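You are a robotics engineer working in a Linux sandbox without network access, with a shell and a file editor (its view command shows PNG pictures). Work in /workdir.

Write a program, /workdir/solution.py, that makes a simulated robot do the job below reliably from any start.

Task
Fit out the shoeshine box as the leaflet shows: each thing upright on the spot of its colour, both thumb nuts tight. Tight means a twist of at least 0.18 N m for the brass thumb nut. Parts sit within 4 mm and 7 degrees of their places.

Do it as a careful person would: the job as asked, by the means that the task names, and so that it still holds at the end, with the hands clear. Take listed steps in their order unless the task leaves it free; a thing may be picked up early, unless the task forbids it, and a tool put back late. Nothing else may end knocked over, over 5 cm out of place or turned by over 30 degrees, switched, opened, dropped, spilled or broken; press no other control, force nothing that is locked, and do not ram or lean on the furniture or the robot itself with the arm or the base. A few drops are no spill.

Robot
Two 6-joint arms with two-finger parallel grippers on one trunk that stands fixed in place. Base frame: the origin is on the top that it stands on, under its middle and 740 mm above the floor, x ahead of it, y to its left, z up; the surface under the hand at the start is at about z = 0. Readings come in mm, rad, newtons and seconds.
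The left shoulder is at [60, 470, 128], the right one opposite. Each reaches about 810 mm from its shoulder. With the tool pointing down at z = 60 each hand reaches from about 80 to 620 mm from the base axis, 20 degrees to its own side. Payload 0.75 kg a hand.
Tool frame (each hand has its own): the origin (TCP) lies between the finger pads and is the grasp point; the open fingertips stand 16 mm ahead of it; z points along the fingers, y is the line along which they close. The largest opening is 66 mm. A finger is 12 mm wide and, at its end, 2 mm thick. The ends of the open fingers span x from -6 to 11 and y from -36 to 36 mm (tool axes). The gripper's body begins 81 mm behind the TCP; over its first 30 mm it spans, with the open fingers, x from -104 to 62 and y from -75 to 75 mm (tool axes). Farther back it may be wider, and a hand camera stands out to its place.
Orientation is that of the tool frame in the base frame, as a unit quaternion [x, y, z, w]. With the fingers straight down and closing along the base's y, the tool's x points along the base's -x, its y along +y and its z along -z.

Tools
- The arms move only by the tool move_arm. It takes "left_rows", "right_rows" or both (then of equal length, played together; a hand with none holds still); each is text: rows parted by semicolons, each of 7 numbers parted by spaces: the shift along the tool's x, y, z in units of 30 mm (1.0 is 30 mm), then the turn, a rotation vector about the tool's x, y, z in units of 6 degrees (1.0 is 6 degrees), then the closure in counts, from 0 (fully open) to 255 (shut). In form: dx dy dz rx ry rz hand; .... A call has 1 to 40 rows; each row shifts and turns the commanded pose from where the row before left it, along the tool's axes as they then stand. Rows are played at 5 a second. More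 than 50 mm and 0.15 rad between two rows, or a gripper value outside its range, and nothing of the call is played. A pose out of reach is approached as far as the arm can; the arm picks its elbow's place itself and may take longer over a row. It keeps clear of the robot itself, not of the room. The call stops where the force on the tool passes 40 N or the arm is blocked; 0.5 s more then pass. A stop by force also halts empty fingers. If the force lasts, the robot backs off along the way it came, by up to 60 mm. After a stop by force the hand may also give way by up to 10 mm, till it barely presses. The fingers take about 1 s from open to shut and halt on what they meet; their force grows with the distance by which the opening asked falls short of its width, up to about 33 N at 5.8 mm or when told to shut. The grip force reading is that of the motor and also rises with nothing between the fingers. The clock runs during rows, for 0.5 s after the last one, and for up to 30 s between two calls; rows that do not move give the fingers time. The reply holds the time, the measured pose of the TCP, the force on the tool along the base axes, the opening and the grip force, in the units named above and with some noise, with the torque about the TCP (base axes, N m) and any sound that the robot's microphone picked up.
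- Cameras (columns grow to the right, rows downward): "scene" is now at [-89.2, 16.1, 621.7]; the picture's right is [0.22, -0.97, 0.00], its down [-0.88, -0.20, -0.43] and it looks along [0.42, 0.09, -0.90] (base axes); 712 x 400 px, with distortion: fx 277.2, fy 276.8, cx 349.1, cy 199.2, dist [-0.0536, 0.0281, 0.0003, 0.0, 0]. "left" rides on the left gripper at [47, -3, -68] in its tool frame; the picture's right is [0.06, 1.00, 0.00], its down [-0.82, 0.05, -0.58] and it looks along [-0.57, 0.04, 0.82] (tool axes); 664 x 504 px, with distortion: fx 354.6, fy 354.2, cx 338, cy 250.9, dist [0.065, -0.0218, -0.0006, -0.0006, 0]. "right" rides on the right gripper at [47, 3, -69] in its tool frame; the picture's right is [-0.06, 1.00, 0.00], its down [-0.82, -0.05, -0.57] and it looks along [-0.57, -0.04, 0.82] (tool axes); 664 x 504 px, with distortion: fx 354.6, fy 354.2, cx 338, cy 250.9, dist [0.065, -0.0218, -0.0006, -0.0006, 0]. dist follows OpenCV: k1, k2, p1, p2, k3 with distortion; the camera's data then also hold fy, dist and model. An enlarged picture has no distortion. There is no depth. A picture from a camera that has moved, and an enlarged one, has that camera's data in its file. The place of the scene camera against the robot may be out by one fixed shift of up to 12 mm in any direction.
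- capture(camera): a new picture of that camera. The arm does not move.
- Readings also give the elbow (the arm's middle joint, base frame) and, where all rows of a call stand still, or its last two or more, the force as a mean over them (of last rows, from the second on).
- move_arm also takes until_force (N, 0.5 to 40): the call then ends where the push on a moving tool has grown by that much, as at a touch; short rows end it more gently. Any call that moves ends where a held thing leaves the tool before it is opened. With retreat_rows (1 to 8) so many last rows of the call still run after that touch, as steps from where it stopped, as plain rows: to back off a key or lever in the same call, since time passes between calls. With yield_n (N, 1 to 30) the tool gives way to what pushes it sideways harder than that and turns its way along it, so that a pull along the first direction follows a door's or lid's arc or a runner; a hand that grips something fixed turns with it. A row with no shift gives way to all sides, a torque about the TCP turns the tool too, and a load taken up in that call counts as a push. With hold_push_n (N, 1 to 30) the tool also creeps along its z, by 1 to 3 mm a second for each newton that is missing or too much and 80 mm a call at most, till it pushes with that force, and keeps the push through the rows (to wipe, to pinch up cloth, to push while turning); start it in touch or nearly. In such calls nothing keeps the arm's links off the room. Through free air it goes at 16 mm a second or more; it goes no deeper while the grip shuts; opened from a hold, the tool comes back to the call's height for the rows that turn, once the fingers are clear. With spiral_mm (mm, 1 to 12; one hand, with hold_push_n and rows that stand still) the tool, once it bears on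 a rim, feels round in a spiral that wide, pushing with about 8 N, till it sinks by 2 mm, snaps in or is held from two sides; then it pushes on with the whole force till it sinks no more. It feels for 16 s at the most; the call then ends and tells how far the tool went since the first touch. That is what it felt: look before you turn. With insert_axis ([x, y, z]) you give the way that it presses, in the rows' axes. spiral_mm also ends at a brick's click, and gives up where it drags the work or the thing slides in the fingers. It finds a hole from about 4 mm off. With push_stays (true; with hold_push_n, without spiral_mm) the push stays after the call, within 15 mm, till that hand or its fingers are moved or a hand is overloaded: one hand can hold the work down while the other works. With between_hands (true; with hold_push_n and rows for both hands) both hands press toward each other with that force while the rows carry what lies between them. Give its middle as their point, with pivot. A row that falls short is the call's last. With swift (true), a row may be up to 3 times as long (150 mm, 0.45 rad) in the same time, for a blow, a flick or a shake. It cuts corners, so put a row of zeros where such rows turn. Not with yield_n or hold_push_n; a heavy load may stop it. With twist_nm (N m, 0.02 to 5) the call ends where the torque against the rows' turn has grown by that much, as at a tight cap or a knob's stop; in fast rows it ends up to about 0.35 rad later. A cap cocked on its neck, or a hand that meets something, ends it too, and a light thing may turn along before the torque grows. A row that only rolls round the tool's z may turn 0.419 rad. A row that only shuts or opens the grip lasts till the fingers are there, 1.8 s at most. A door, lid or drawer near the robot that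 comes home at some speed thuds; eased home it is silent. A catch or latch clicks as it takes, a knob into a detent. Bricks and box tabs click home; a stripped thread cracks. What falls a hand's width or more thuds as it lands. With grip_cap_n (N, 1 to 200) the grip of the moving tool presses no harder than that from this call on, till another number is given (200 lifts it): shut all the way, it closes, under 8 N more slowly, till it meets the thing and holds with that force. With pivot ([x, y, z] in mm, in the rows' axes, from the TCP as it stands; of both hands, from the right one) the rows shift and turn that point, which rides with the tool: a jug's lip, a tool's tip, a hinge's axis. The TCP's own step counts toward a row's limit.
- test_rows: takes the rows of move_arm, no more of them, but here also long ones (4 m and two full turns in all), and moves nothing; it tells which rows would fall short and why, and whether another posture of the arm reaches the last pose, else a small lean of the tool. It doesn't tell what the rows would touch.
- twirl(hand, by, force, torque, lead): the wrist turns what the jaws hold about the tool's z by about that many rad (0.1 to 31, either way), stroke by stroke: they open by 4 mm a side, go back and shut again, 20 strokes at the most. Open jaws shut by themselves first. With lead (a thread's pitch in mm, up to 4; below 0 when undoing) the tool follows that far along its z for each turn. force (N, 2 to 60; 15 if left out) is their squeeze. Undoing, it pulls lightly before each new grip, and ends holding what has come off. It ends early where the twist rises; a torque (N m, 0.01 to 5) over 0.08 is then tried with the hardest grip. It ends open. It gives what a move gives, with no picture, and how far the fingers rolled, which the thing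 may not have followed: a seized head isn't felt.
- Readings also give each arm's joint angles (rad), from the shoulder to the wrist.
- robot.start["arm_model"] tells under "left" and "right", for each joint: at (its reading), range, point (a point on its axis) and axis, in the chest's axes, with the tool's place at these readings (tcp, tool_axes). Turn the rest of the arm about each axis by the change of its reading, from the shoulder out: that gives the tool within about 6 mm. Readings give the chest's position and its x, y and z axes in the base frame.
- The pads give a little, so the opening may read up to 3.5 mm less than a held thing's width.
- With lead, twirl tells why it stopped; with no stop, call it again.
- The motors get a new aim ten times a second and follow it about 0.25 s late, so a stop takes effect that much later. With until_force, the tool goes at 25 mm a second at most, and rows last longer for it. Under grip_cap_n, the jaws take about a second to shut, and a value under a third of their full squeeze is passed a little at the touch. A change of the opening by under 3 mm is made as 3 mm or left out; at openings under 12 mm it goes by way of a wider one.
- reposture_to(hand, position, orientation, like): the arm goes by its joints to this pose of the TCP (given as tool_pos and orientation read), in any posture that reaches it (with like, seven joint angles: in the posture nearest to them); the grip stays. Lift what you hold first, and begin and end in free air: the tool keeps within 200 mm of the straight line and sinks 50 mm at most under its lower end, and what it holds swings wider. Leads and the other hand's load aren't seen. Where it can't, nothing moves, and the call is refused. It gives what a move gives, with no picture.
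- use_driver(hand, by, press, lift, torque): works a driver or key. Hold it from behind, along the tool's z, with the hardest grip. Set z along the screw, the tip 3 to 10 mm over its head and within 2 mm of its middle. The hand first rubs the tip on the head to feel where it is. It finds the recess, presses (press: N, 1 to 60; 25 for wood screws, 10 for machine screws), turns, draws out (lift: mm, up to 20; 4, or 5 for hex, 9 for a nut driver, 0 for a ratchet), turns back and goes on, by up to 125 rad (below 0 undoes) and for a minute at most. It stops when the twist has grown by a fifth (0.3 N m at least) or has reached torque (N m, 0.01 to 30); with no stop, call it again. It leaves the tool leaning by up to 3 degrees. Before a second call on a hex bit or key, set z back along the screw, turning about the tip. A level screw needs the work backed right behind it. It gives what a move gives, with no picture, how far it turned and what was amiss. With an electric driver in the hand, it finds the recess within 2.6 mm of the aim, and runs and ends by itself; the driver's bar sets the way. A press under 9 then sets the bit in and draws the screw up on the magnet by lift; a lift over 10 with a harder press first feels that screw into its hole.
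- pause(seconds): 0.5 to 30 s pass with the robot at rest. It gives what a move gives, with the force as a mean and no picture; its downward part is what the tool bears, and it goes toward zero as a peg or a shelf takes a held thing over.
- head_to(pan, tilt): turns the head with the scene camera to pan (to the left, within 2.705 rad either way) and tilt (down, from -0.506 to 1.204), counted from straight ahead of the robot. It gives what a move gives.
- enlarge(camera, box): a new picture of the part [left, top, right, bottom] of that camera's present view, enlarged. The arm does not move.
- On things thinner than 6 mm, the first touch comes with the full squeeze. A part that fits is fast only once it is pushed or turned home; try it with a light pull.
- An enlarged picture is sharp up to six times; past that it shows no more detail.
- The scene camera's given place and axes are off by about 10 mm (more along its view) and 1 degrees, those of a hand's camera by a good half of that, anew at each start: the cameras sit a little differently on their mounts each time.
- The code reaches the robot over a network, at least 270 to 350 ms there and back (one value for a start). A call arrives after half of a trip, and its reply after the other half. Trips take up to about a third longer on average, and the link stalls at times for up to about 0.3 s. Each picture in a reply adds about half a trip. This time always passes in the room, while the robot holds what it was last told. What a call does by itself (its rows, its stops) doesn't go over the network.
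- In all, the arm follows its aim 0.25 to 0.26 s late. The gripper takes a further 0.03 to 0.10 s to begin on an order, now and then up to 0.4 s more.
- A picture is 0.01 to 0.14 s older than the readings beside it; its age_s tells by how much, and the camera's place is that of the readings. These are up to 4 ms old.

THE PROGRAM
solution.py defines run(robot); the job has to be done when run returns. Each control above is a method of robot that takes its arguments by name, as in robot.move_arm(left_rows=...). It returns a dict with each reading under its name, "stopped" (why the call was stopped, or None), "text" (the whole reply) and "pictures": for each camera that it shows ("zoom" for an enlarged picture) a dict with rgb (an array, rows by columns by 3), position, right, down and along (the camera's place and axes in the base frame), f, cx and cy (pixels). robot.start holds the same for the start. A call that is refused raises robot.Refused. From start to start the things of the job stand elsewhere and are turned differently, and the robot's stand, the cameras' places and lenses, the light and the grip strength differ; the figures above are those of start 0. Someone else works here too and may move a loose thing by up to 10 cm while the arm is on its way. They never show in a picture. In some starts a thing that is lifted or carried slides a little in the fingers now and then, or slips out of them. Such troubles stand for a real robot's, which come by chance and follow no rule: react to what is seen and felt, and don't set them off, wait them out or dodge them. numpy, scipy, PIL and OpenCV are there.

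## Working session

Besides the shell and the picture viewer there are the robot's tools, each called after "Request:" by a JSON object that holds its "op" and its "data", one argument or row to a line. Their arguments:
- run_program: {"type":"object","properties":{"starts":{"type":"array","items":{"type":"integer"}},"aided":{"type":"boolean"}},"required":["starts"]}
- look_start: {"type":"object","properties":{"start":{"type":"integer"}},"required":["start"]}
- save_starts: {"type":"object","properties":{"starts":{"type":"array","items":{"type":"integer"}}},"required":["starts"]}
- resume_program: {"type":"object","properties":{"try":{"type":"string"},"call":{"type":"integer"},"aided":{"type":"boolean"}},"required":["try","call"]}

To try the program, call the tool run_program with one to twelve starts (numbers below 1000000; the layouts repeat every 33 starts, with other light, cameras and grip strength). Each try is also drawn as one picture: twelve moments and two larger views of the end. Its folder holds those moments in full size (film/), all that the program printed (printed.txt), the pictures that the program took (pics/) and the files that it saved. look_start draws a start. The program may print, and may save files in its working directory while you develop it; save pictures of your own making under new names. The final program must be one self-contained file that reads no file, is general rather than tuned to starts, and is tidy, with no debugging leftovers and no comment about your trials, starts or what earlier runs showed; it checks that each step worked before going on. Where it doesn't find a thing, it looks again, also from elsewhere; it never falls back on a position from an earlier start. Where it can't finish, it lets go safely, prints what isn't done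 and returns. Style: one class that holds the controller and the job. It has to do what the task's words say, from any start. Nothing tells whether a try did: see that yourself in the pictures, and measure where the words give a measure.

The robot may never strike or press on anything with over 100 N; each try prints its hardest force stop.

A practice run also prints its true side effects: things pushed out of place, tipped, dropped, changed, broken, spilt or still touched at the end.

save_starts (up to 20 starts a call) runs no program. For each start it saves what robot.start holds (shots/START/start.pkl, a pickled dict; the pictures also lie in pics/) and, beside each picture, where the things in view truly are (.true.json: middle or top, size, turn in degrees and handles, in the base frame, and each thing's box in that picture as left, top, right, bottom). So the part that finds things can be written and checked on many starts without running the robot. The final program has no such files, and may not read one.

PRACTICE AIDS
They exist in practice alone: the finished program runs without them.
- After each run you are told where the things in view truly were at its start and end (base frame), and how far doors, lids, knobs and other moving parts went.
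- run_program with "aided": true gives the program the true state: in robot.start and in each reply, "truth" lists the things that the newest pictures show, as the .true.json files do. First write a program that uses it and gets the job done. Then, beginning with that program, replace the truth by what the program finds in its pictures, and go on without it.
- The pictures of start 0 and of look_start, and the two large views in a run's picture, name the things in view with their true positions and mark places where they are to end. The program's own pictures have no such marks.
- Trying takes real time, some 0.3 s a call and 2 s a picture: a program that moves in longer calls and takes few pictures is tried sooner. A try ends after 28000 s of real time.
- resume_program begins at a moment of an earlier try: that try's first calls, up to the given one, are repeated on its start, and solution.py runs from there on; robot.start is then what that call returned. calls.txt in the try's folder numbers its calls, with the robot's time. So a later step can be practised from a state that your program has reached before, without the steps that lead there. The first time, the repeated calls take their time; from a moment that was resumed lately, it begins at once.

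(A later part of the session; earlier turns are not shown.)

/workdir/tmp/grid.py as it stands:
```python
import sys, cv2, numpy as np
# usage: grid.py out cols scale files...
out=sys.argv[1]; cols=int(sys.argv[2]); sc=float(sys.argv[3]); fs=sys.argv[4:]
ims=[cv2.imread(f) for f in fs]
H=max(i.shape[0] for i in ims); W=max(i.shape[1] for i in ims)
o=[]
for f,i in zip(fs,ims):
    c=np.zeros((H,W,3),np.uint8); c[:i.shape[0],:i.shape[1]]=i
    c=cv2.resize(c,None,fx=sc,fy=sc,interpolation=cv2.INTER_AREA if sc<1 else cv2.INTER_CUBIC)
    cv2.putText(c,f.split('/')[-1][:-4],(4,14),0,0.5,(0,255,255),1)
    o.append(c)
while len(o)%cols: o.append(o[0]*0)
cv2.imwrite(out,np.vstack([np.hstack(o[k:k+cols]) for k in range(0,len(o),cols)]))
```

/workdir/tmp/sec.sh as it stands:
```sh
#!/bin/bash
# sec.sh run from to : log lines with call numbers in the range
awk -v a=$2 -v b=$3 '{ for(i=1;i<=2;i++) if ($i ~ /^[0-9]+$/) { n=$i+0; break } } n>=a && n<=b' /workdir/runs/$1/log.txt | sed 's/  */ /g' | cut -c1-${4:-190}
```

View /workdir/tmp/a.png

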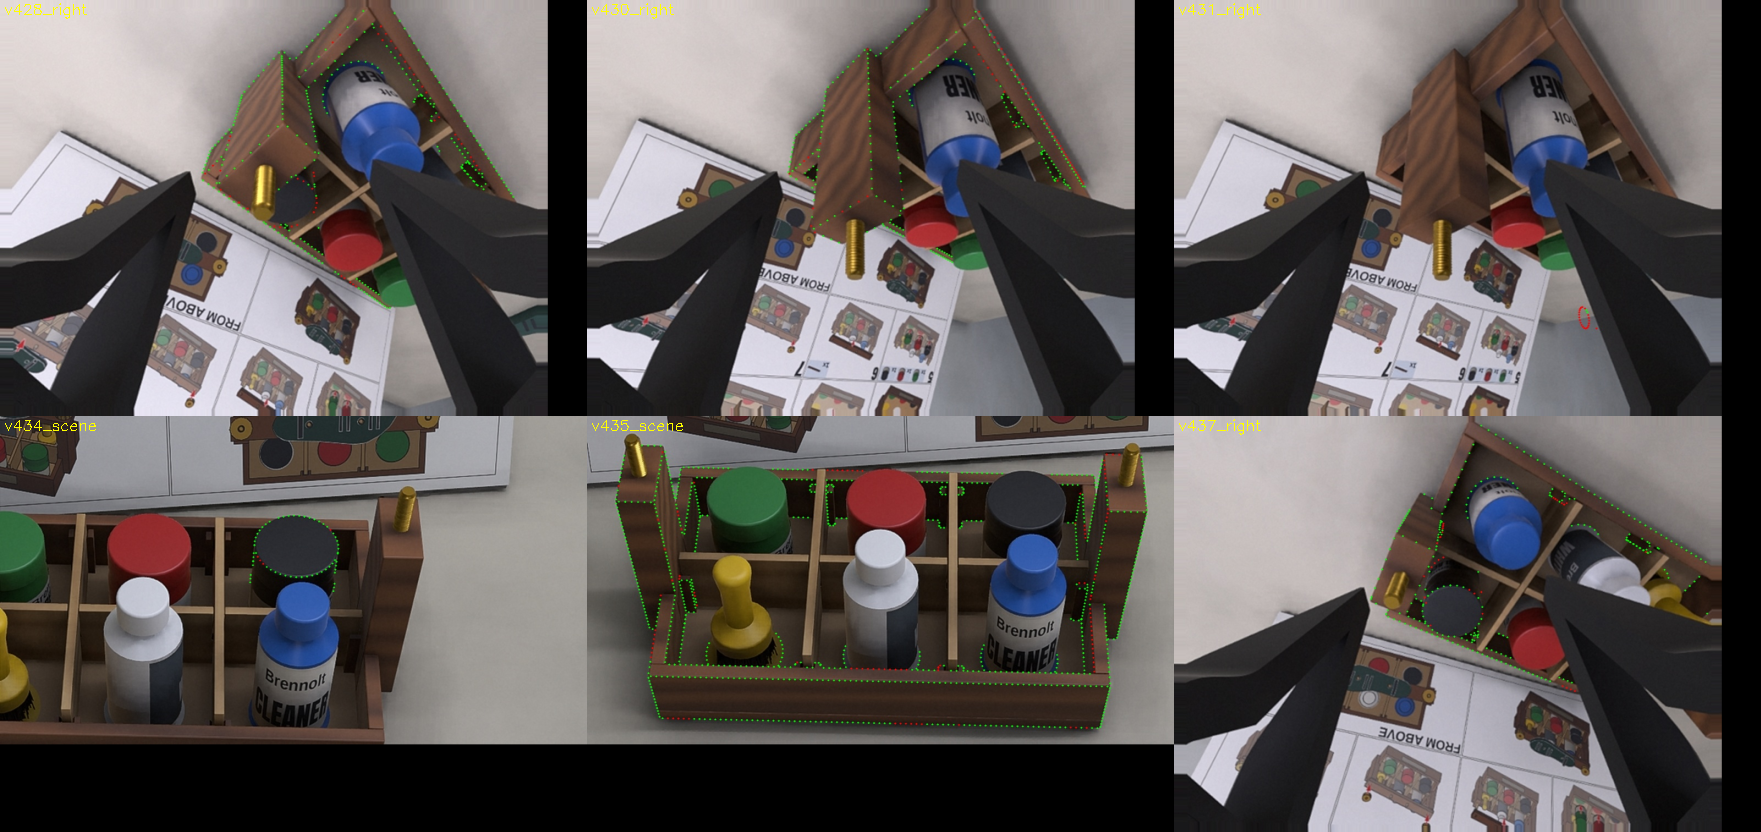

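```bash
cd /workdir; tmp/sec.sh 044_start109 165 356 135 | grep -v "seeks\|guesses\|NOT FOUND" | grep -vP "sees box: True (0\.[789])" | grep -v "in hand" | sed 's/\/\/.*OFF/OFF/' | cut -c1-125 | head -120
```

```text
 165 shuffle 0.8/0.8 f [-0.2, -0.6, 1.8]
 166 right sees short divider 1: True 0.97 n184 s0.3 OFF -1.3 -1.1 -0.2 yaw 0.0
 167 scene sees short divider 1: True 1.00 n26 s1.6 [-0.1 -0.1 0.2 | -0.1 0.0 0.0] OFF -1.4 -1.1 -0.1 yaw 0.0
 169 shuffle 0.7/-0.3 f [0.3, 0.9, 2.0]
 170 right sees short divider 1: True 0.94 n174 s0.4 OFF -1.3 -0.9 -0.6 yaw 0.1
 171 scene sees short divider 1: None OFF -1.3 -1.0 -0.5 yaw 0.1
 173 shuffle 0.6/1.6 f [0.5, -1.4, 1.7]
 175 lower True 0.6/3.6(2) 0.7/2.2(2) 0.8/0.1(3) f [0.9, -0.7, 2.8]
 176 opening 13.0 -> 13.9 force 0.0
 179 right sees short divider 1: True 1.00 n92 s1.7 [-2.1 0.1 -0.0 | 0.1 -0.0 0.0] OFF -3.6 -1.3 0.8 yaw 0.1
 180 scene sees short divider 1: True 0.94 n129 s1.8 [0.2 0.2 -0.2 | -0.1 0.0 0.0] OFF -3.3 -1.1 0.6 yaw 0.1
DONE short divider 1 [-1.1 0.2 -0.2 | 0.1 -0.0 0.0]
== 182 t462 PLAN short divider 2 left cost 2.4 direct True grasp [-22.1 0.0 40.0 | 0.0 170.3 0.0]
185 move_arm None left hand out of reach, approached as far as the arm can: row 14 (row 14: joint 5 at its end (1 is at the s
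TROUBLE 187 the left arm stopped on its way: out of reach
RECOVER 187
== 189 t498 PLAN short divider 2 left cost 2.9 direct False grasp [-20.4 0.0 38.8 | 0.0 180.0 0.0]
 193 left sees holder: True 0.92 n431 s0.8 OFF -0.5 0.5 0.0 yaw -0.4
 193 left sees short divider 2: True 0.98 n84 s0.4 OFF -0.3 0.6 -0.0 yaw -0.3
 194 opening 17.0 -> 17.3 force 0.0
 196 left sees short divider 2: True 1.00 n59 s1.4 OFF -0.7 0.1 0.2 yaw -0.4
 197 align 0.3/1.4(2)
 202 lower True 0.3/30.4(2) 0.9/18.3(3) 0.4/7.0(3) 0.4/3.0(3) 0.5/1.3(3) 0.4/-0.7(3) f [0.2, -1.2, 2.8]
 203 opening 0.0 -> 3.8 force 32.6
 205 left sees short divider 2: True 0.87 n152 s1.5 // 0.89 n154 s1.2 [0.6 -0.2 -2.3 | 0.5 -0.6 0.2] // 0.89 n155 s0.8 [1.3 -
 207 left sees short divider 2: True 0.99 n153 s1.1 OFF -0.7 -1.2 -0.0 yaw -0.6
 207 left sees holder: True 0.81 n297 s4.8 [1.0 -2.1 0.4 | -0.0 0.0 0.1] OFF -1.5 -1.8
 208 scene sees holder: True 0.86 n821 s2.9 [-1.3 0.5 0.3 | 0.0 0.0 0.0] OFF -1.8 -1.
 208 scene sees short divider 2: True 1.00 n147 s3.1 [0.4 0.3 0.8 | 0.1 0.7 -0.0] OFF -2.0 -0.3 0.3 yaw -0.5
 211 align 6.8/2.7(2) 1.1/0.6(2) 1.0/-0.1(2)
 212 left sees short divider 2: True 0.97 n150 s0.6 OFF -0.9 -1.2 0.1 yaw 0.3
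 212 left sees holder: True 0.80 n302 s1.1 OFF -1.9 -1.2 0.0 yaw -0.1
 213 scene sees holder: True 0.84 n745 s2.0 [-0.8 -0.0 0.1 | 0.0 0.0 0.0] OFF -2.1 -0.
 213 scene sees short divider 2: True 0.97 n143 s1.4 OFF -1.2 -0.7 -0.3 yaw 0.2
 215 shuffle 0.2/0.2 f [0.1, 0.2, 2.3]
 216 left sees short divider 2: True 0.98 n151 s0.2 OFF -1.9 -0.6 -0.6 yaw -0.2
 216 left sees holder: True 0.79 n351 s3.2 [-0.8 -1.1 0.1 | -0.0 -0.0 -0.1] OFF -2.1
 217 scene sees holder: True 0.86 n691 s1.1 OFF -2.1 0.7 0.0 yaw -0.2
 217 scene sees short divider 2: True 0.96 n110 s1.9 [-0.6 -0.0 0.2 | 0.0 0.0 0.0] OFF -1.8 -0.1 -0.4 yaw -0.2
 218 shuffle 0.4/0.3 f [-0.1, -0.3, 2.4]
 220 lower True 0.4/2.3(2) 0.6/1.6(3) 0.5/-0.7(1) f [0.9, -1.0, 1.3]
 221 opening 13.0 -> 13.9 force 0.0
 225 left sees holder: True 0.91 n413 s2.0 [-0.7 0.7 -0.3 | 0.0 0.1 0.0] OFF -0.6 1.0 0.0 yaw -0.2
 225 left sees short divider 2: True 0.98 n77 s1.2 OFF -0.8 0.8 -0.1 yaw -0.4
 226 scene sees holder: True 0.90 n861 s2.0 [0.4 -0.6 -0.3 | -0.0 -0.0 -0.1] OFF -0.7 0.7 0.0 yaw -0.3
 226 scene sees short divider 2: True 0.98 n161 s1.0 OFF -1.0 0.6 -0.1 yaw -0.5
STOPOVER short divider 2 [208.1 266.6 11.9 | 0.3 -0.1 -85.5]
== 228 t600 PLAN short divider 2 left cost 1.5 direct True grasp [-32.9 0.0 40.8 | 0.0 160.5 0.0]
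 231 left sees holder: True 0.92 n527 s0.4 OFF -0.6 -0.1 0.0 yaw -0.4
 231 left sees short divider 2: True 1.00 n76 s1.2 OFF -0.9 -0.1 -0.1 yaw -0.5
 232 opening 17.0 -> 17.3 force 0.0
 234 left sees short divider 2: True 1.00 n92 s0.6 OFF -1.0 0.2 0.0 yaw -0.5
 236 align 3.2/2.4(2) 0.8/-0.8(2)
 240 lower True 0.8/28.2(2) 1.1/17.3(3) 0.5/6.9(3) 0.4/2.8(3) 0.2/0.5(4) f [0.6, 0.8, 3.8]
 241 opening 0.0 -> 3.8 force 33.1
 243 left sees short divider 2: True 1.00 n157 s0.9 OFF -0.9 -0.4 -0.3 yaw -0.0
 246 left sees short divider 2: True 1.00 n150 s1.8 [0.5 -0.2 -0.3 | -0.3 -0.1 -0.1] OFF -1.6 -0.9 -0.5 yaw 0.3
 247 scene sees short divider 2: None OFF -1.5 -0.8 -0.2 yaw 0.3
 248 align 0.7/-0.6(-1)
 249 left sees short divider 2: True 0.97 n143 s0.8 OFF -1.9 -1.1 0.5 yaw 0.1
 250 scene sees short divider 2: None OFF -1.9 -1.0 -0.7 yaw 0.1
 254 shuffle 1.0/0.3 f [1.0, -4.9, 1.1]
 255 left sees short divider 2: True 0.97 n143 s0.4 OFF -1.6 -0.9 -0.8 yaw 0.1
 256 scene sees short divider 2: None OFF -1.6 -0.9 0.2 yaw 0.1
 260 shuffle 1.7/1.5 f [2.1, -2.9, 7.8]
 261 left sees short divider 2: True 0.47 n146 s4.4 [-2.1 0.5 -2.0 | 0.2 3.9 0.5] OFF 
TROUBLE 261 the short divider 2 has turned in the fingers
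RECOVER 261
SET ASIDE 261
PRESENT 263
 265 scene sees left fingers: None 
 265 scene sees short divider 2: True 0.98 n92 s1.6 [-2.7 -0.6 0.8 | -0.7 1.1 0.0] OFF -1.7 -0.3 0.4 yaw 0.5
 266 left sees short divider 2: True 0.99 n111 s1.9 [-0.2 0.5 -0.3 | 0.3 0.1 -0.1] OFF -1.9 0.4 0.9 yaw 0.3
 268 left sees short divider 2: True 0.97 n113 s0.7 OFF -2.2 -0.3 0.4 yaw -0.5
 269 scene sees short divider 2: None OFF -2.2 -0.3 0.2 yaw -0.5
 270 align 0.4/-2.5(1)
 271 left sees short divider 2: True 0.97 n117 s0.8 OFF -1.4 -0.7 -0.3 yaw 0.3
 272 scene sees short divider 2: None OFF -1.4 -0.7 -0.4 yaw 0.3
 275 shuffle 0.3/-0.7 f [1.1, -4.2, 0.5]
 276 left sees short divider 2: True 0.96 n125 s0.7 OFF -1.1 -1.4 0.3 yaw 0.0
 277 scene sees short divider 2: None OFF -1.1 -1.3 0.3 yaw 0.0
 279 shuffle 1.1/1.3 f [-0.2, 3.5, 0.1]
 280 left sees short divider 2: True 0.95 n149 s0.6 OFF -1.5 -1.1 -0.5 yaw 0.1
 281 scene sees short divider 2: None OFF -1.5 -1.1 -0.5 yaw 0.1
 283 shuffle 0.9/1.3 f [0.3, 1.2, 1.1]
 284 left sees short divider 2: True 0.91 n151 s0.9 OFF -0.8 -1.1 -0.0 yaw 0.3
 285 scene sees short divider 2: None OFF -0.7 -1.1 0.2 yaw 0.3
 288 shuffle 1.7/-0.7 f [-0.5, 4.7, 1.2]
 289 lower True 1.7/1.3(1) 1.5/-1.0(2) f [0.0, 3.5, 2.5]
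 290 opening 13.0 -> 13.9 force 0.1
== 295 t796 PLAN short divider 2 right cost 0.7 direct True grasp [-31.1 0.0 40.0 | 0.0 170.3 0.0]
 297 right sees short divider 2: True 0.86 n87 s1.8 [-2.4 -0.3 -0.1 | -0.1 0.0 -0.3] // 0.87 n87 s1.0 [-2.5 -0.3 -0.1 | -0.1 
 298 opening 17.0 -> 17.6 force 0.0
 300 right sees short divider 2: True 0.88 n107 s0.6 OFF -2.3 -0.7 0.7 yaw 0.1
 301 align 0.8/-1.0(2)
 304 lower True 0.8/28.0(2) 1.3/17.0(3) 0.3/6.6(3) 1.4/0.6(1) f [-2.0, -2.8, 0.7]
 305 opening 0.0 -> 3.8 force 32.8
 307 right sees short divider 2: True 0.99 n160 s1.3 OFF -2.2 -0.5 0.1 yaw 0.0
 309 right sees short divider 2: True 0.97 n182 s2.2 [0.4 -0.3 -0.4 | -0.2 -0.1 -0.3] OFF -1.6 -0.3 -0.4 yaw -0.0
 309 right sees box: True 0.28 n432 s2.0 [0.6 -0.5 -0.1 | -0.0 -0.0 -0.1] OFF -2.9 -0.
 310 scene sees short divider 2: True 0.98 n36 s1.0 OFF -1.6 -0.3 -0.5 yaw 0.0
 312 align 3.1/-2.6(1) 0.4/-1.4(-1)
 313 right sees short divider 2: True 0.91 n182 s1.2 OFF -1.9 -0.4 -0.6 yaw 0.2
 314 scene sees short divider 2: True 1.00 n33 s0.4 OFF -1.9 -0.4 -0.6 yaw 0.3
 317 shuffle 0.5/0.7 f [-0.7, -2.1, 0.9]
 318 right sees short divider 2: True 0.96 n182 s0.4 OFF -1.3 -0.4 -0.7 yaw 0.4
 319 scene sees short divider 2: True 1.00 n32 s0.3 OFF -1.2 -0.5 -0.8 yaw 0.4
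 321 shuffle 0.8/0.1 f [2.3, 1.3, 3.2]
 322 right sees short divider 2: True 0.99 n175 s0.4 OFF -2.0 -0.3 -0.1 yaw 0.4
 323 scene sees short divider 2: None OFF -1.0 -0.3 -0.3 yaw 0.4
 324 shuffle 0.6/0.9 f [0.2, 2.0, 1.2]
 325 right sees short divider 2: True 0.98 n169 s0.8 OFF -0.8 -0.7 -0.2 yaw 0.4
 326 scene sees short divider 2: None OFF -0.9 -0.6 -0.3 yaw 0.5
 329 shuffle 0.4/-0.2 f [-0.5, -1.2, 3.1]
 331 lower True 0.4/1.8(3) 0.4/0.6(2) 0.3/-1.1(4) f [0.7, 0.9, 4.4]
 332 opening 13.0 -> 13.9 force 0.1
 335 right sees short divider 2: True 0.99 n120 s1.3 OFF -3.3 -1.0 0.8 yaw 0.2
 336 scene sees short divider 2: True 0.85 n84 s1.2 // 0.83 n81 s0.4 [-0.3 0.1 -0.0 | -0.1 0.0 -0.2] // 1.00 n61 s1.7 [0.4 -4
MISPLACED short divider 2 [-0.5 -4.4 -1.4 | -5.6 0.2 -0.3]
== 338 t902 PLAN short divider 2 right cost 1.0 direct True grasp [-32.9 0.0 40.8 | 0.0 160.5 0.0]
```

```bash
cd /workdir; (tmp/sec.sh 044_start109 183 186 420; tmp/sec.sh 044_start109 290 295 200;  tmp/sec.sh 044_start109 307 310 260; tmp/sec.sh 044_start109 335 354 230) | grep -v "seeks\|guesses\|NOT FOUND" | grep -v "in hand"; python tmp/grid.py tmp/a.png 4 0.45 runs/044_start109/v{307,309,310,335,336,340,343}_*.jpg runs/044_start109/v35[0-4]*.jpg
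```

```text
185 move_arm None left hand out of reach, approached as far as the arm can: row 14 (row 14: joint 5 at its end (1 is at the shoulder); short by 12.0 mm and 0.0 rad)
 290 opening 13.0 -> 13.9 force 0.1
 295 scene sees box: True 0.95 n1181 s0.5 OFF -2.9 -0.9 -0.6 yaw 0.2
== 295 t796 PLAN short divider 2 right cost 0.7 direct True grasp [-31.1 0.0 40.0 | 0.0 170.3 0.0]
 307 right sees short divider 2: True 0.99 n160 s1.3 OFF -2.2 -0.5 0.1 yaw 0.0
 309 right sees short divider 2: True 0.97 n182 s2.2 [0.4 -0.3 -0.4 | -0.2 -0.1 -0.3] OFF -1.6 -0.3 -0.4 yaw -0.0
 309 right sees box: True 0.28 n432 s2.0 [0.6 -0.5 -0.1 | -0.0 -0.0 -0.1] // 0.90 n429 s1.3 [4.8 -3.3 0.0 | -0.0 -0.0 1.2] OFF -2.9 -0.6 -0.6 yaw 0.3
 310 scene sees box: True 0.94 n780 s0.7 OFF -2.9 -0.6 -0.6 yaw 0.4
 310 scene sees short divider 2: True 0.98 n36 s1.0 OFF -1.6 -0.3 -0.5 yaw 0.0
 335 right sees box: True 0.96 n553 s1.1 OFF -3.2 -0.7 -0.6 yaw 0.4
 335 right sees short divider 2: True 0.99 n120 s1.3 OFF -3.3 -1.0 0.8 yaw 0.2
 336 scene sees box: True 0.93 n947 s0.8 OFF -3.1 -0.7 -0.6 yaw 0.4
 336 scene sees short divider 2: True 0.85 n84 s1.2 // 0.83 n81 s0.4 [-0.3 0.1 -0.0 | -0.1 0.0 -0.2] // 1.00 n61 s1.7 [0.4 -4.4 -1.3 | -5.8 0.2 -0.1] OFF -2.7 -3.1 -0.6 yaw 0.1
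MISPLACED short divider 2 [-0.5 -4.4 -1.4 | -5.6 0.2 -0.3]
 338 scene sees box: True 0.93 n947 s0.6 OFF -3.0 -0.7 -0.6 yaw 0.4
== 338 t902 PLAN short divider 2 right cost 1.0 direct True grasp [-32.9 0.0 40.8 | 0.0 160.5 0.0]
 340 right sees box: True 0.92 n520 s0.7 OFF -2.9 -0.6 -0.6 yaw 0.4
 340 right sees short divider 2: True 0.82 n103 s0.5 // 0.90 n51 s0.6 [0.3 -0.4 -2.7 | -0.1 0.8 -0.2] OFF -2.5 -3.0 -0.2 yaw 0.2
 341 opening 17.0 -> 17.6 force 0.0
 343 right sees short divider 2: True 0.97 n90 s0.7 OFF -1.9 -2.8 -0.4 yaw 0.2
 344 align 0.7/-1.1(2)
 348 lower True 0.7/27.9(2) 1.1/17.9(2) 1.3/5.5(3) 0.8/1.4(2) 0.5/-0.0(2) f [-0.4, -1.0, 1.9]
 349 opening 0.0 -> 4.1 force 33.0
 351 right sees short divider 2: True 0.93 n149 s1.3 OFF -1.0 -1.3 -0.2 yaw 0.1
 353 right sees short divider 2: True 0.87 n183 s1.6 [-0.5 -0.1 -1.0 | -0.1 1.1 -0.1] // 0.83 n176 s0.6 [0.6 -0.2 -1.5 | -0.1 1.0 -0.1] // 0.62 n44 s4.3 [11.8 -1.1 6.1 | -2.0 11.1 -3.1] OFF -0.0 -1.1 -1.4 yaw -0.1
 353 right sees box: False 0.13 n421 s1.0 // 0.20 n429 s2.0 [-9.7 -1.2 -0.1 | -0.0 -0.0 -0.3] OFF 0.1 0.3 -65.6 yaw 0.5
 354 scene sees box: False 0.14 n577 s1.5 [-0.7 -0.4 -0.1 | -0.0 0.0 -0.0] // 0.39 n544 s2.3 [-2.1 10.0 0.0 | 0.0 0.0 -1.9] OFF 0.1 0.3 -65.6 yaw 0.5
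TROUBLE 354 the box is not where it was
RECOVER 354
```

View /workdir/tmp/a.png

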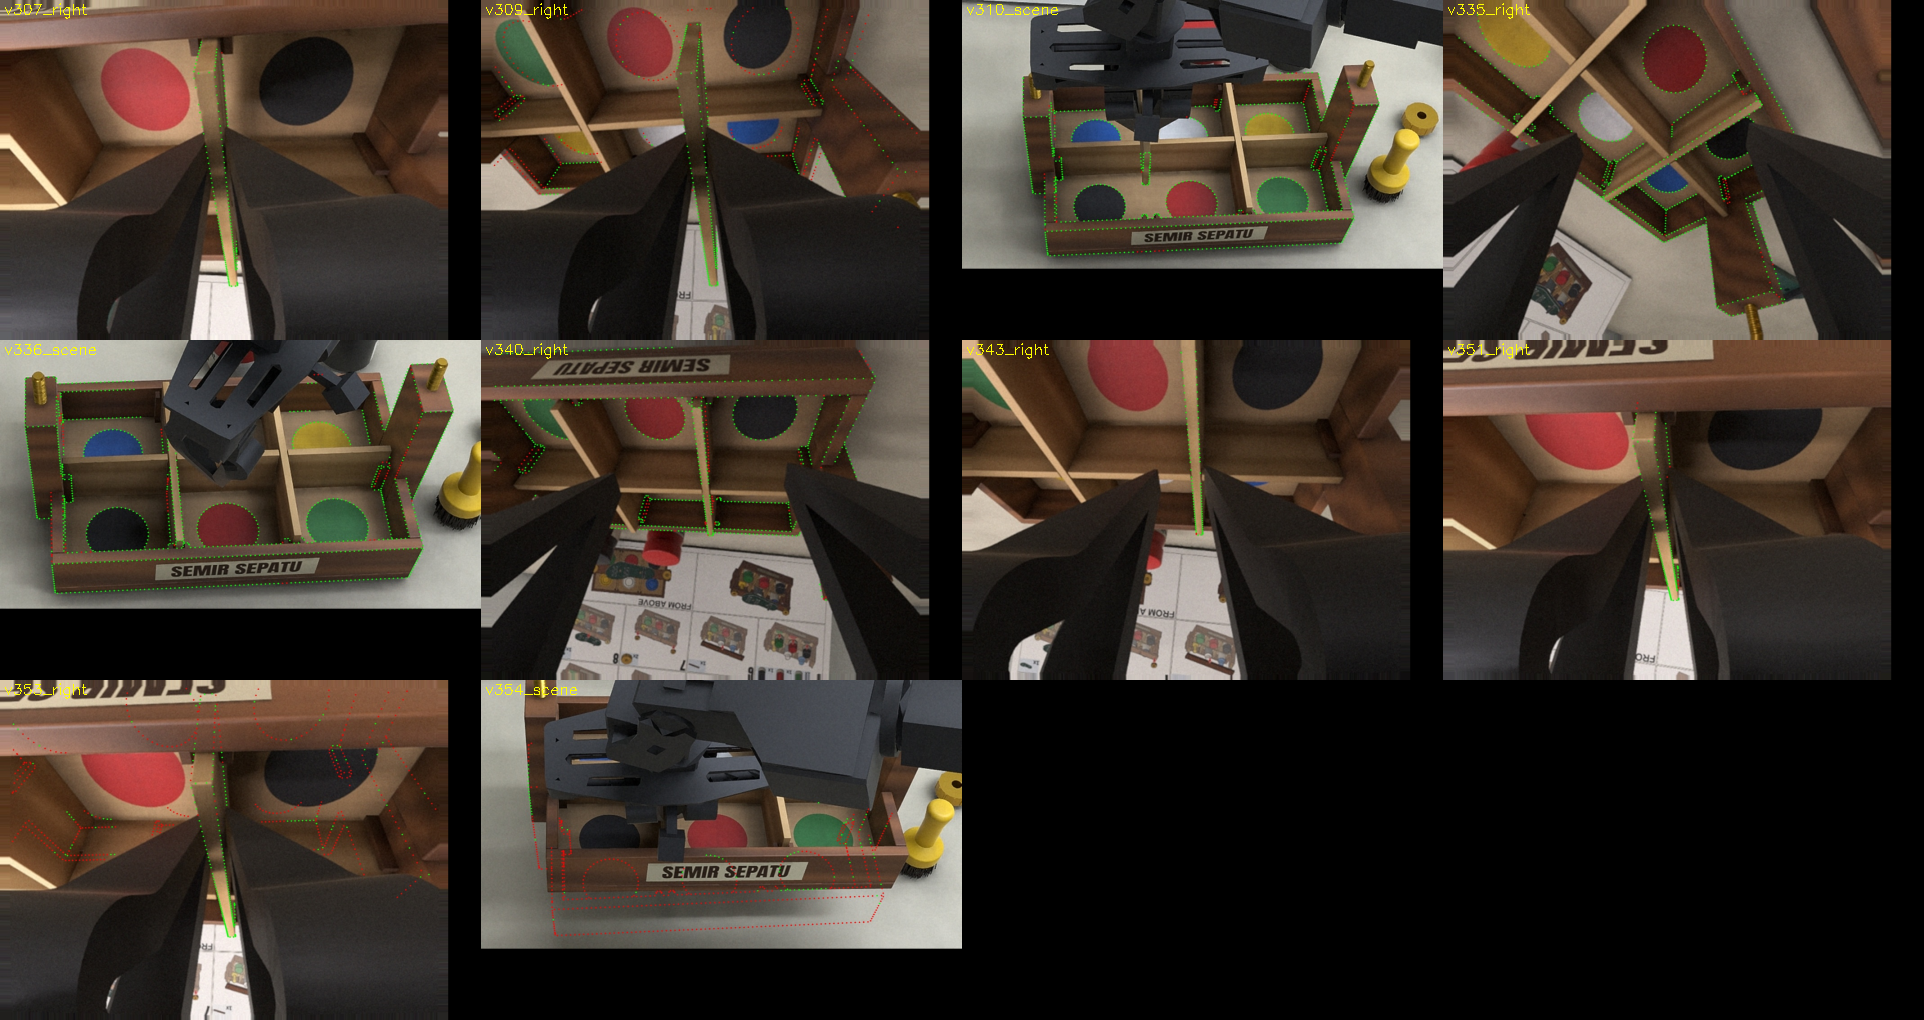

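```bash
cd /workdir; sed -n '/PLAN bar/,$p' runs/044_start113/log.txt | grep -E "PLAN|TROUBLE|FALLEN|DONE|STOPOVER|MISPL|STOP |guesses [0-9]|out of reach" | sed 's/  */ /g' | cut -c1-170; tmp/sec.sh 044_start113 600 604 200 | grep -v "seeks\|guesses"; echo; grep -h "out of reach" runs/044_start{100,114}/log.txt | cut -c1-250; tmp/sec.sh 044_start114 128 131;  tmp/sec.sh 044_start114 685 713 170 | grep -v "sees box"
```

```text
== 526 t1223 PLAN bar left cost 3.9 direct False grasp [121.9 -0.0 20.8 | -177.4 0.0 30.5]
STOPOVER bar [190.7 -199.8 0.0 | 0.0 0.1 92.0]
== 560 t1305 PLAN bar right cost 0.2 direct True grasp [-11.4 0.0 18.8 | 0.0 180.0 0.0]
DONE bar [0.8 -0.4 0.2 | -0.1 -0.0 -179.9]
== 598 t1392 PLAN nut 2 left cost 0.7 direct True grasp [-0.0 -0.3 19.8 | 127.3 127.3 -0.0]
TROUBLE 604 the nut 2 is not where it was
 guesses 1.97 | 0.98 n74 s0.4 
== 611 t1431 PLAN nut 2 left cost 0.7 direct True grasp [5.4 -1.4 19.8 | 23.5 178.5 -0.0]
625 move_arm STOP stopped in row 6 (left hand): the held thing left the tool; the commanded pose is now the measured one stopped in row 6 (left hand): the held thing left
TROUBLE 626 the left arm stopped on its way: stopped in row 6 (left hand): the held thing left the tool; the commanded pose is now the measured one
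 guesses 1.79 | 0.87 n73 s0.9 
 guesses 1.92 | 0.99 n79 s0.5 
 FALLEN nut 2 2 [87.5 114.4 -0.0 | -0.0 0.0 -0.0]
== 640 t1483 PLAN nut 2 left cost 2.7 direct RIGHTS grasp [4.6 -2.7 19.1 | -146.7 39.3 70.0]
STOPOVER nut 2 [112.7 -0.3 -0.1 | -0.1 -0.0 -129.4]
== 667 t1565 PLAN nut 2 left cost 5.0 direct False grasp [0.5 0.0 24.6 | 0.0 162.8 0.0]
STOPOVER nut 2 [169.3 61.0 -0.0 | -0.0 -0.0 -130.9]
== 693 t1622 PLAN nut 2 left cost 3.3 direct RIGHTS grasp [9.0 0.0 20.2 | -0.0 -141.0 -0.0]
STOPOVER nut 2 [110.1 58.7 0.2 | -0.0 -0.1 -149.9]
== 721 t1691 PLAN nut 2 left cost 2.2 direct True grasp [-4.8 2.8 19.8 | -173.9 46.6 0.0]
810 move_arm STOP stopped in row 3 (left hand): the torque grew by the amount asked; the commanded pose is now the measured one stopped in row 3 (left hand): the torque g
DONE nut 2 [0.2 0.1 0.6 | 0.1 0.1 -120.0]
== 833 t1953 PLAN nut 1 right cost 7.6 direct False grasp [9.5 0.0 18.8 | -0.0 -154.2 -0.0]
848 move_arm None right hand out of reach, approached as far as the arm can: row 1 (row 1: the arm would meet the robot's body; short by 6.0 mm and 0.0 rad)
TROUBLE 849 the right arm stopped on its way: out of reach
850 move_arm None right hand out of reach, approached as far as the arm can: row 1 (row 1: the arm would meet the robot's body; short by 4.0 mm and 0.0 rad)
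852 move_arm None right hand out of reach, approached as far as the arm can: row 1 (row 1: the arm would meet the robot's body; short by 17.0 mm and 0.0 rad)
 guesses 1.47 | 0.87 n52 s1.3 
 guesses 1.55 | 0.94 n57 s0.6 
 FALLEN nut 1 2 [267.0 -190.2 0.0 | -0.0 -0.0 0.0]
== 889 t2060 PLAN nut 1 right cost 3.9 direct RIGHTS grasp [-0.0 -9.0 15.7 | -104.8 -104.8 -37.1]
STOPOVER nut 1 [107.6 55.0 -0.0 | -0.0 -0.0 137.8]
== 918 t2139 PLAN nut 1 left cost 5.0 direct False grasp [-6.3 0.0 22.5 | 178.0 -0.0 26.9]
STOPOVER nut 1 [169.0 59.2 -0.1 | -0.1 -0.0 -131.2]
== 945 t2207 PLAN nut 1 left cost 3.3 direct RIGHTS grasp [9.0 0.0 20.2 | -0.0 -141.0 -0.0]
STOPOVER nut 1 [110.7 59.0 0.1 | -0.0 -0.1 -150.2]
 601 left sees nut 2: True 0.92 n57 s0.6 OFF -3.6 -0.0 0.0
 602 opening 41.5 -> 42.0 force 0.1
 604 left sees nut 2: False 0.00 n78 s0.0 // 0.12 n72 s3.0 [15.0 -2.5 0.0 | -0.0 -0.0 -0.0] OFF 23.4 -76.0 0.0
TROUBLE 604 the nut 2 is not where it was
RECOVER 604

184 move_arm  None left hand out of reach, approached as far as the arm can: row 16 (row 16: joint 5 at its end (1 is at the shoulder); short by 7.0 mm and 0.0 rad)
TROUBLE 186 the left arm stopped on its way: out of reach
133 move_arm  None left hand out of reach, approached as far as the arm can: row 3 (row 3: joint 5 at its end (1 is at the shoulder); short by 8.0 mm and 0.0 rad)
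 130 left sees holder: True 0.93 n365 s2.6 [-4.3 -2.3 -0.6 | -0.1 0.1 0.3] OFF 2.2 0.4 0.0 yaw -0.4
 130 left sees short divider 2: True 0.96 n69 s0.4 OFF 1.9 1.0 0.0 yaw -0.4
 131 opening 17.0 -> 17.4 force 0.0
TROUBLE 131 the left hand has no clear way
RECOVER 131
 686 lower True 0.8/17.1(1) 2.9/15.4(3) 0.7/9.7(3) 0.7/2.8(3) 0.7/-1.0(0) f [-0.4, 1.0, 0.3]
 687 opening 0.0 -> 26.9 force 33.5
 689 left sees nut 1: True 0.98 n92 s1.7 [0.3 -1.7 0.2 | 0.2 0.4 -0.0] OFF 0.2 -3.2 -0.3
 in hand [-0.7 2.1 4.2 | -12.9 -17.4 -74.3] opening 26.9
 691 left sees nut 1: True 0.96 n91 s0.4 OFF 1.9 -5.9 0.1
 in hand [-0.7 2.2 4.3 | -13.0 -17.4 -74.3] opening 26.9
 695 align 1.5/1.2(1) 1.1/-1.9(1) 1.1/0.1(-2)
 696 left sees nut 1: True 0.97 n91 s0.2 OFF 1.6 -6.5 0.4
 in hand [-0.8 2.2 4.3 | -12.9 -17.2 -74.3] opening 26.9
 699 shuffle 0.9/1.3 f [6.0, -4.3, 2.3]
 700 left sees nut 1: True 0.98 n91 s0.7 OFF 2.0 -5.7 0.7
 in hand [-0.7 2.0 4.3 | -13.4 -17.9 -74.2] opening 26.9
 702 opening 44.0 -> 44.9 force 0.1
 704 left sees nut 1: True 0.84 n78 s0.9 // 0.84 n78 s0.9 [-0.2 0.0 0.0 | 0.2 -0.1 0.0] OFF 2.4 -5.9 0.8
TROUBLE 704 the left arm cannot reach
RECOVER 704
 705 opening 50.9 -> 51.9 force 0.0
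 707 opening 66.0 -> 65.9 force 0.0
== 709 t1753 PLAN nut 1 left cost 14.0 direct True grasp [0.6 -2.1 21.8 | 99.6 129.9 -17.1]
 711 opening 44.0 -> 44.9 force 0.0
 713 left sees nut 1: True 0.81 n79 s0.6 // 0.81 n80 s0.6 [0.1 0.0 0.2 | -0.1 0.0 0.0] OFF 1.9 -6.3 1.0
TROUBLE 713 the left arm cannot reach
RECOVER 713
```

```bash
cd /workdir; wc -l src/*.py; df -h /workdir | tail -1; nproc
```

```text
   132 src/dbg.py
   501 src/p1_geometry.py
   280 src/p2_vision.py
   514 src/p4_control.py
   207 src/p5_plan.py
   421 src/p6_job.py
     4 src/p9_run.py
    25 src/t1.py
    20 src/t10.py
    14 src/t11.py
    16 src/t12.py
    28 src/t2.py
     2 src/t3.py
    39 src/t4.py
    38 src/t5.py
    23 src/t6.py
     6 src/t7.py
     6 src/t8.py
    15 src/t9.py
  2291 total
/dev/vda        252G   26G   56G  32% /
2
```

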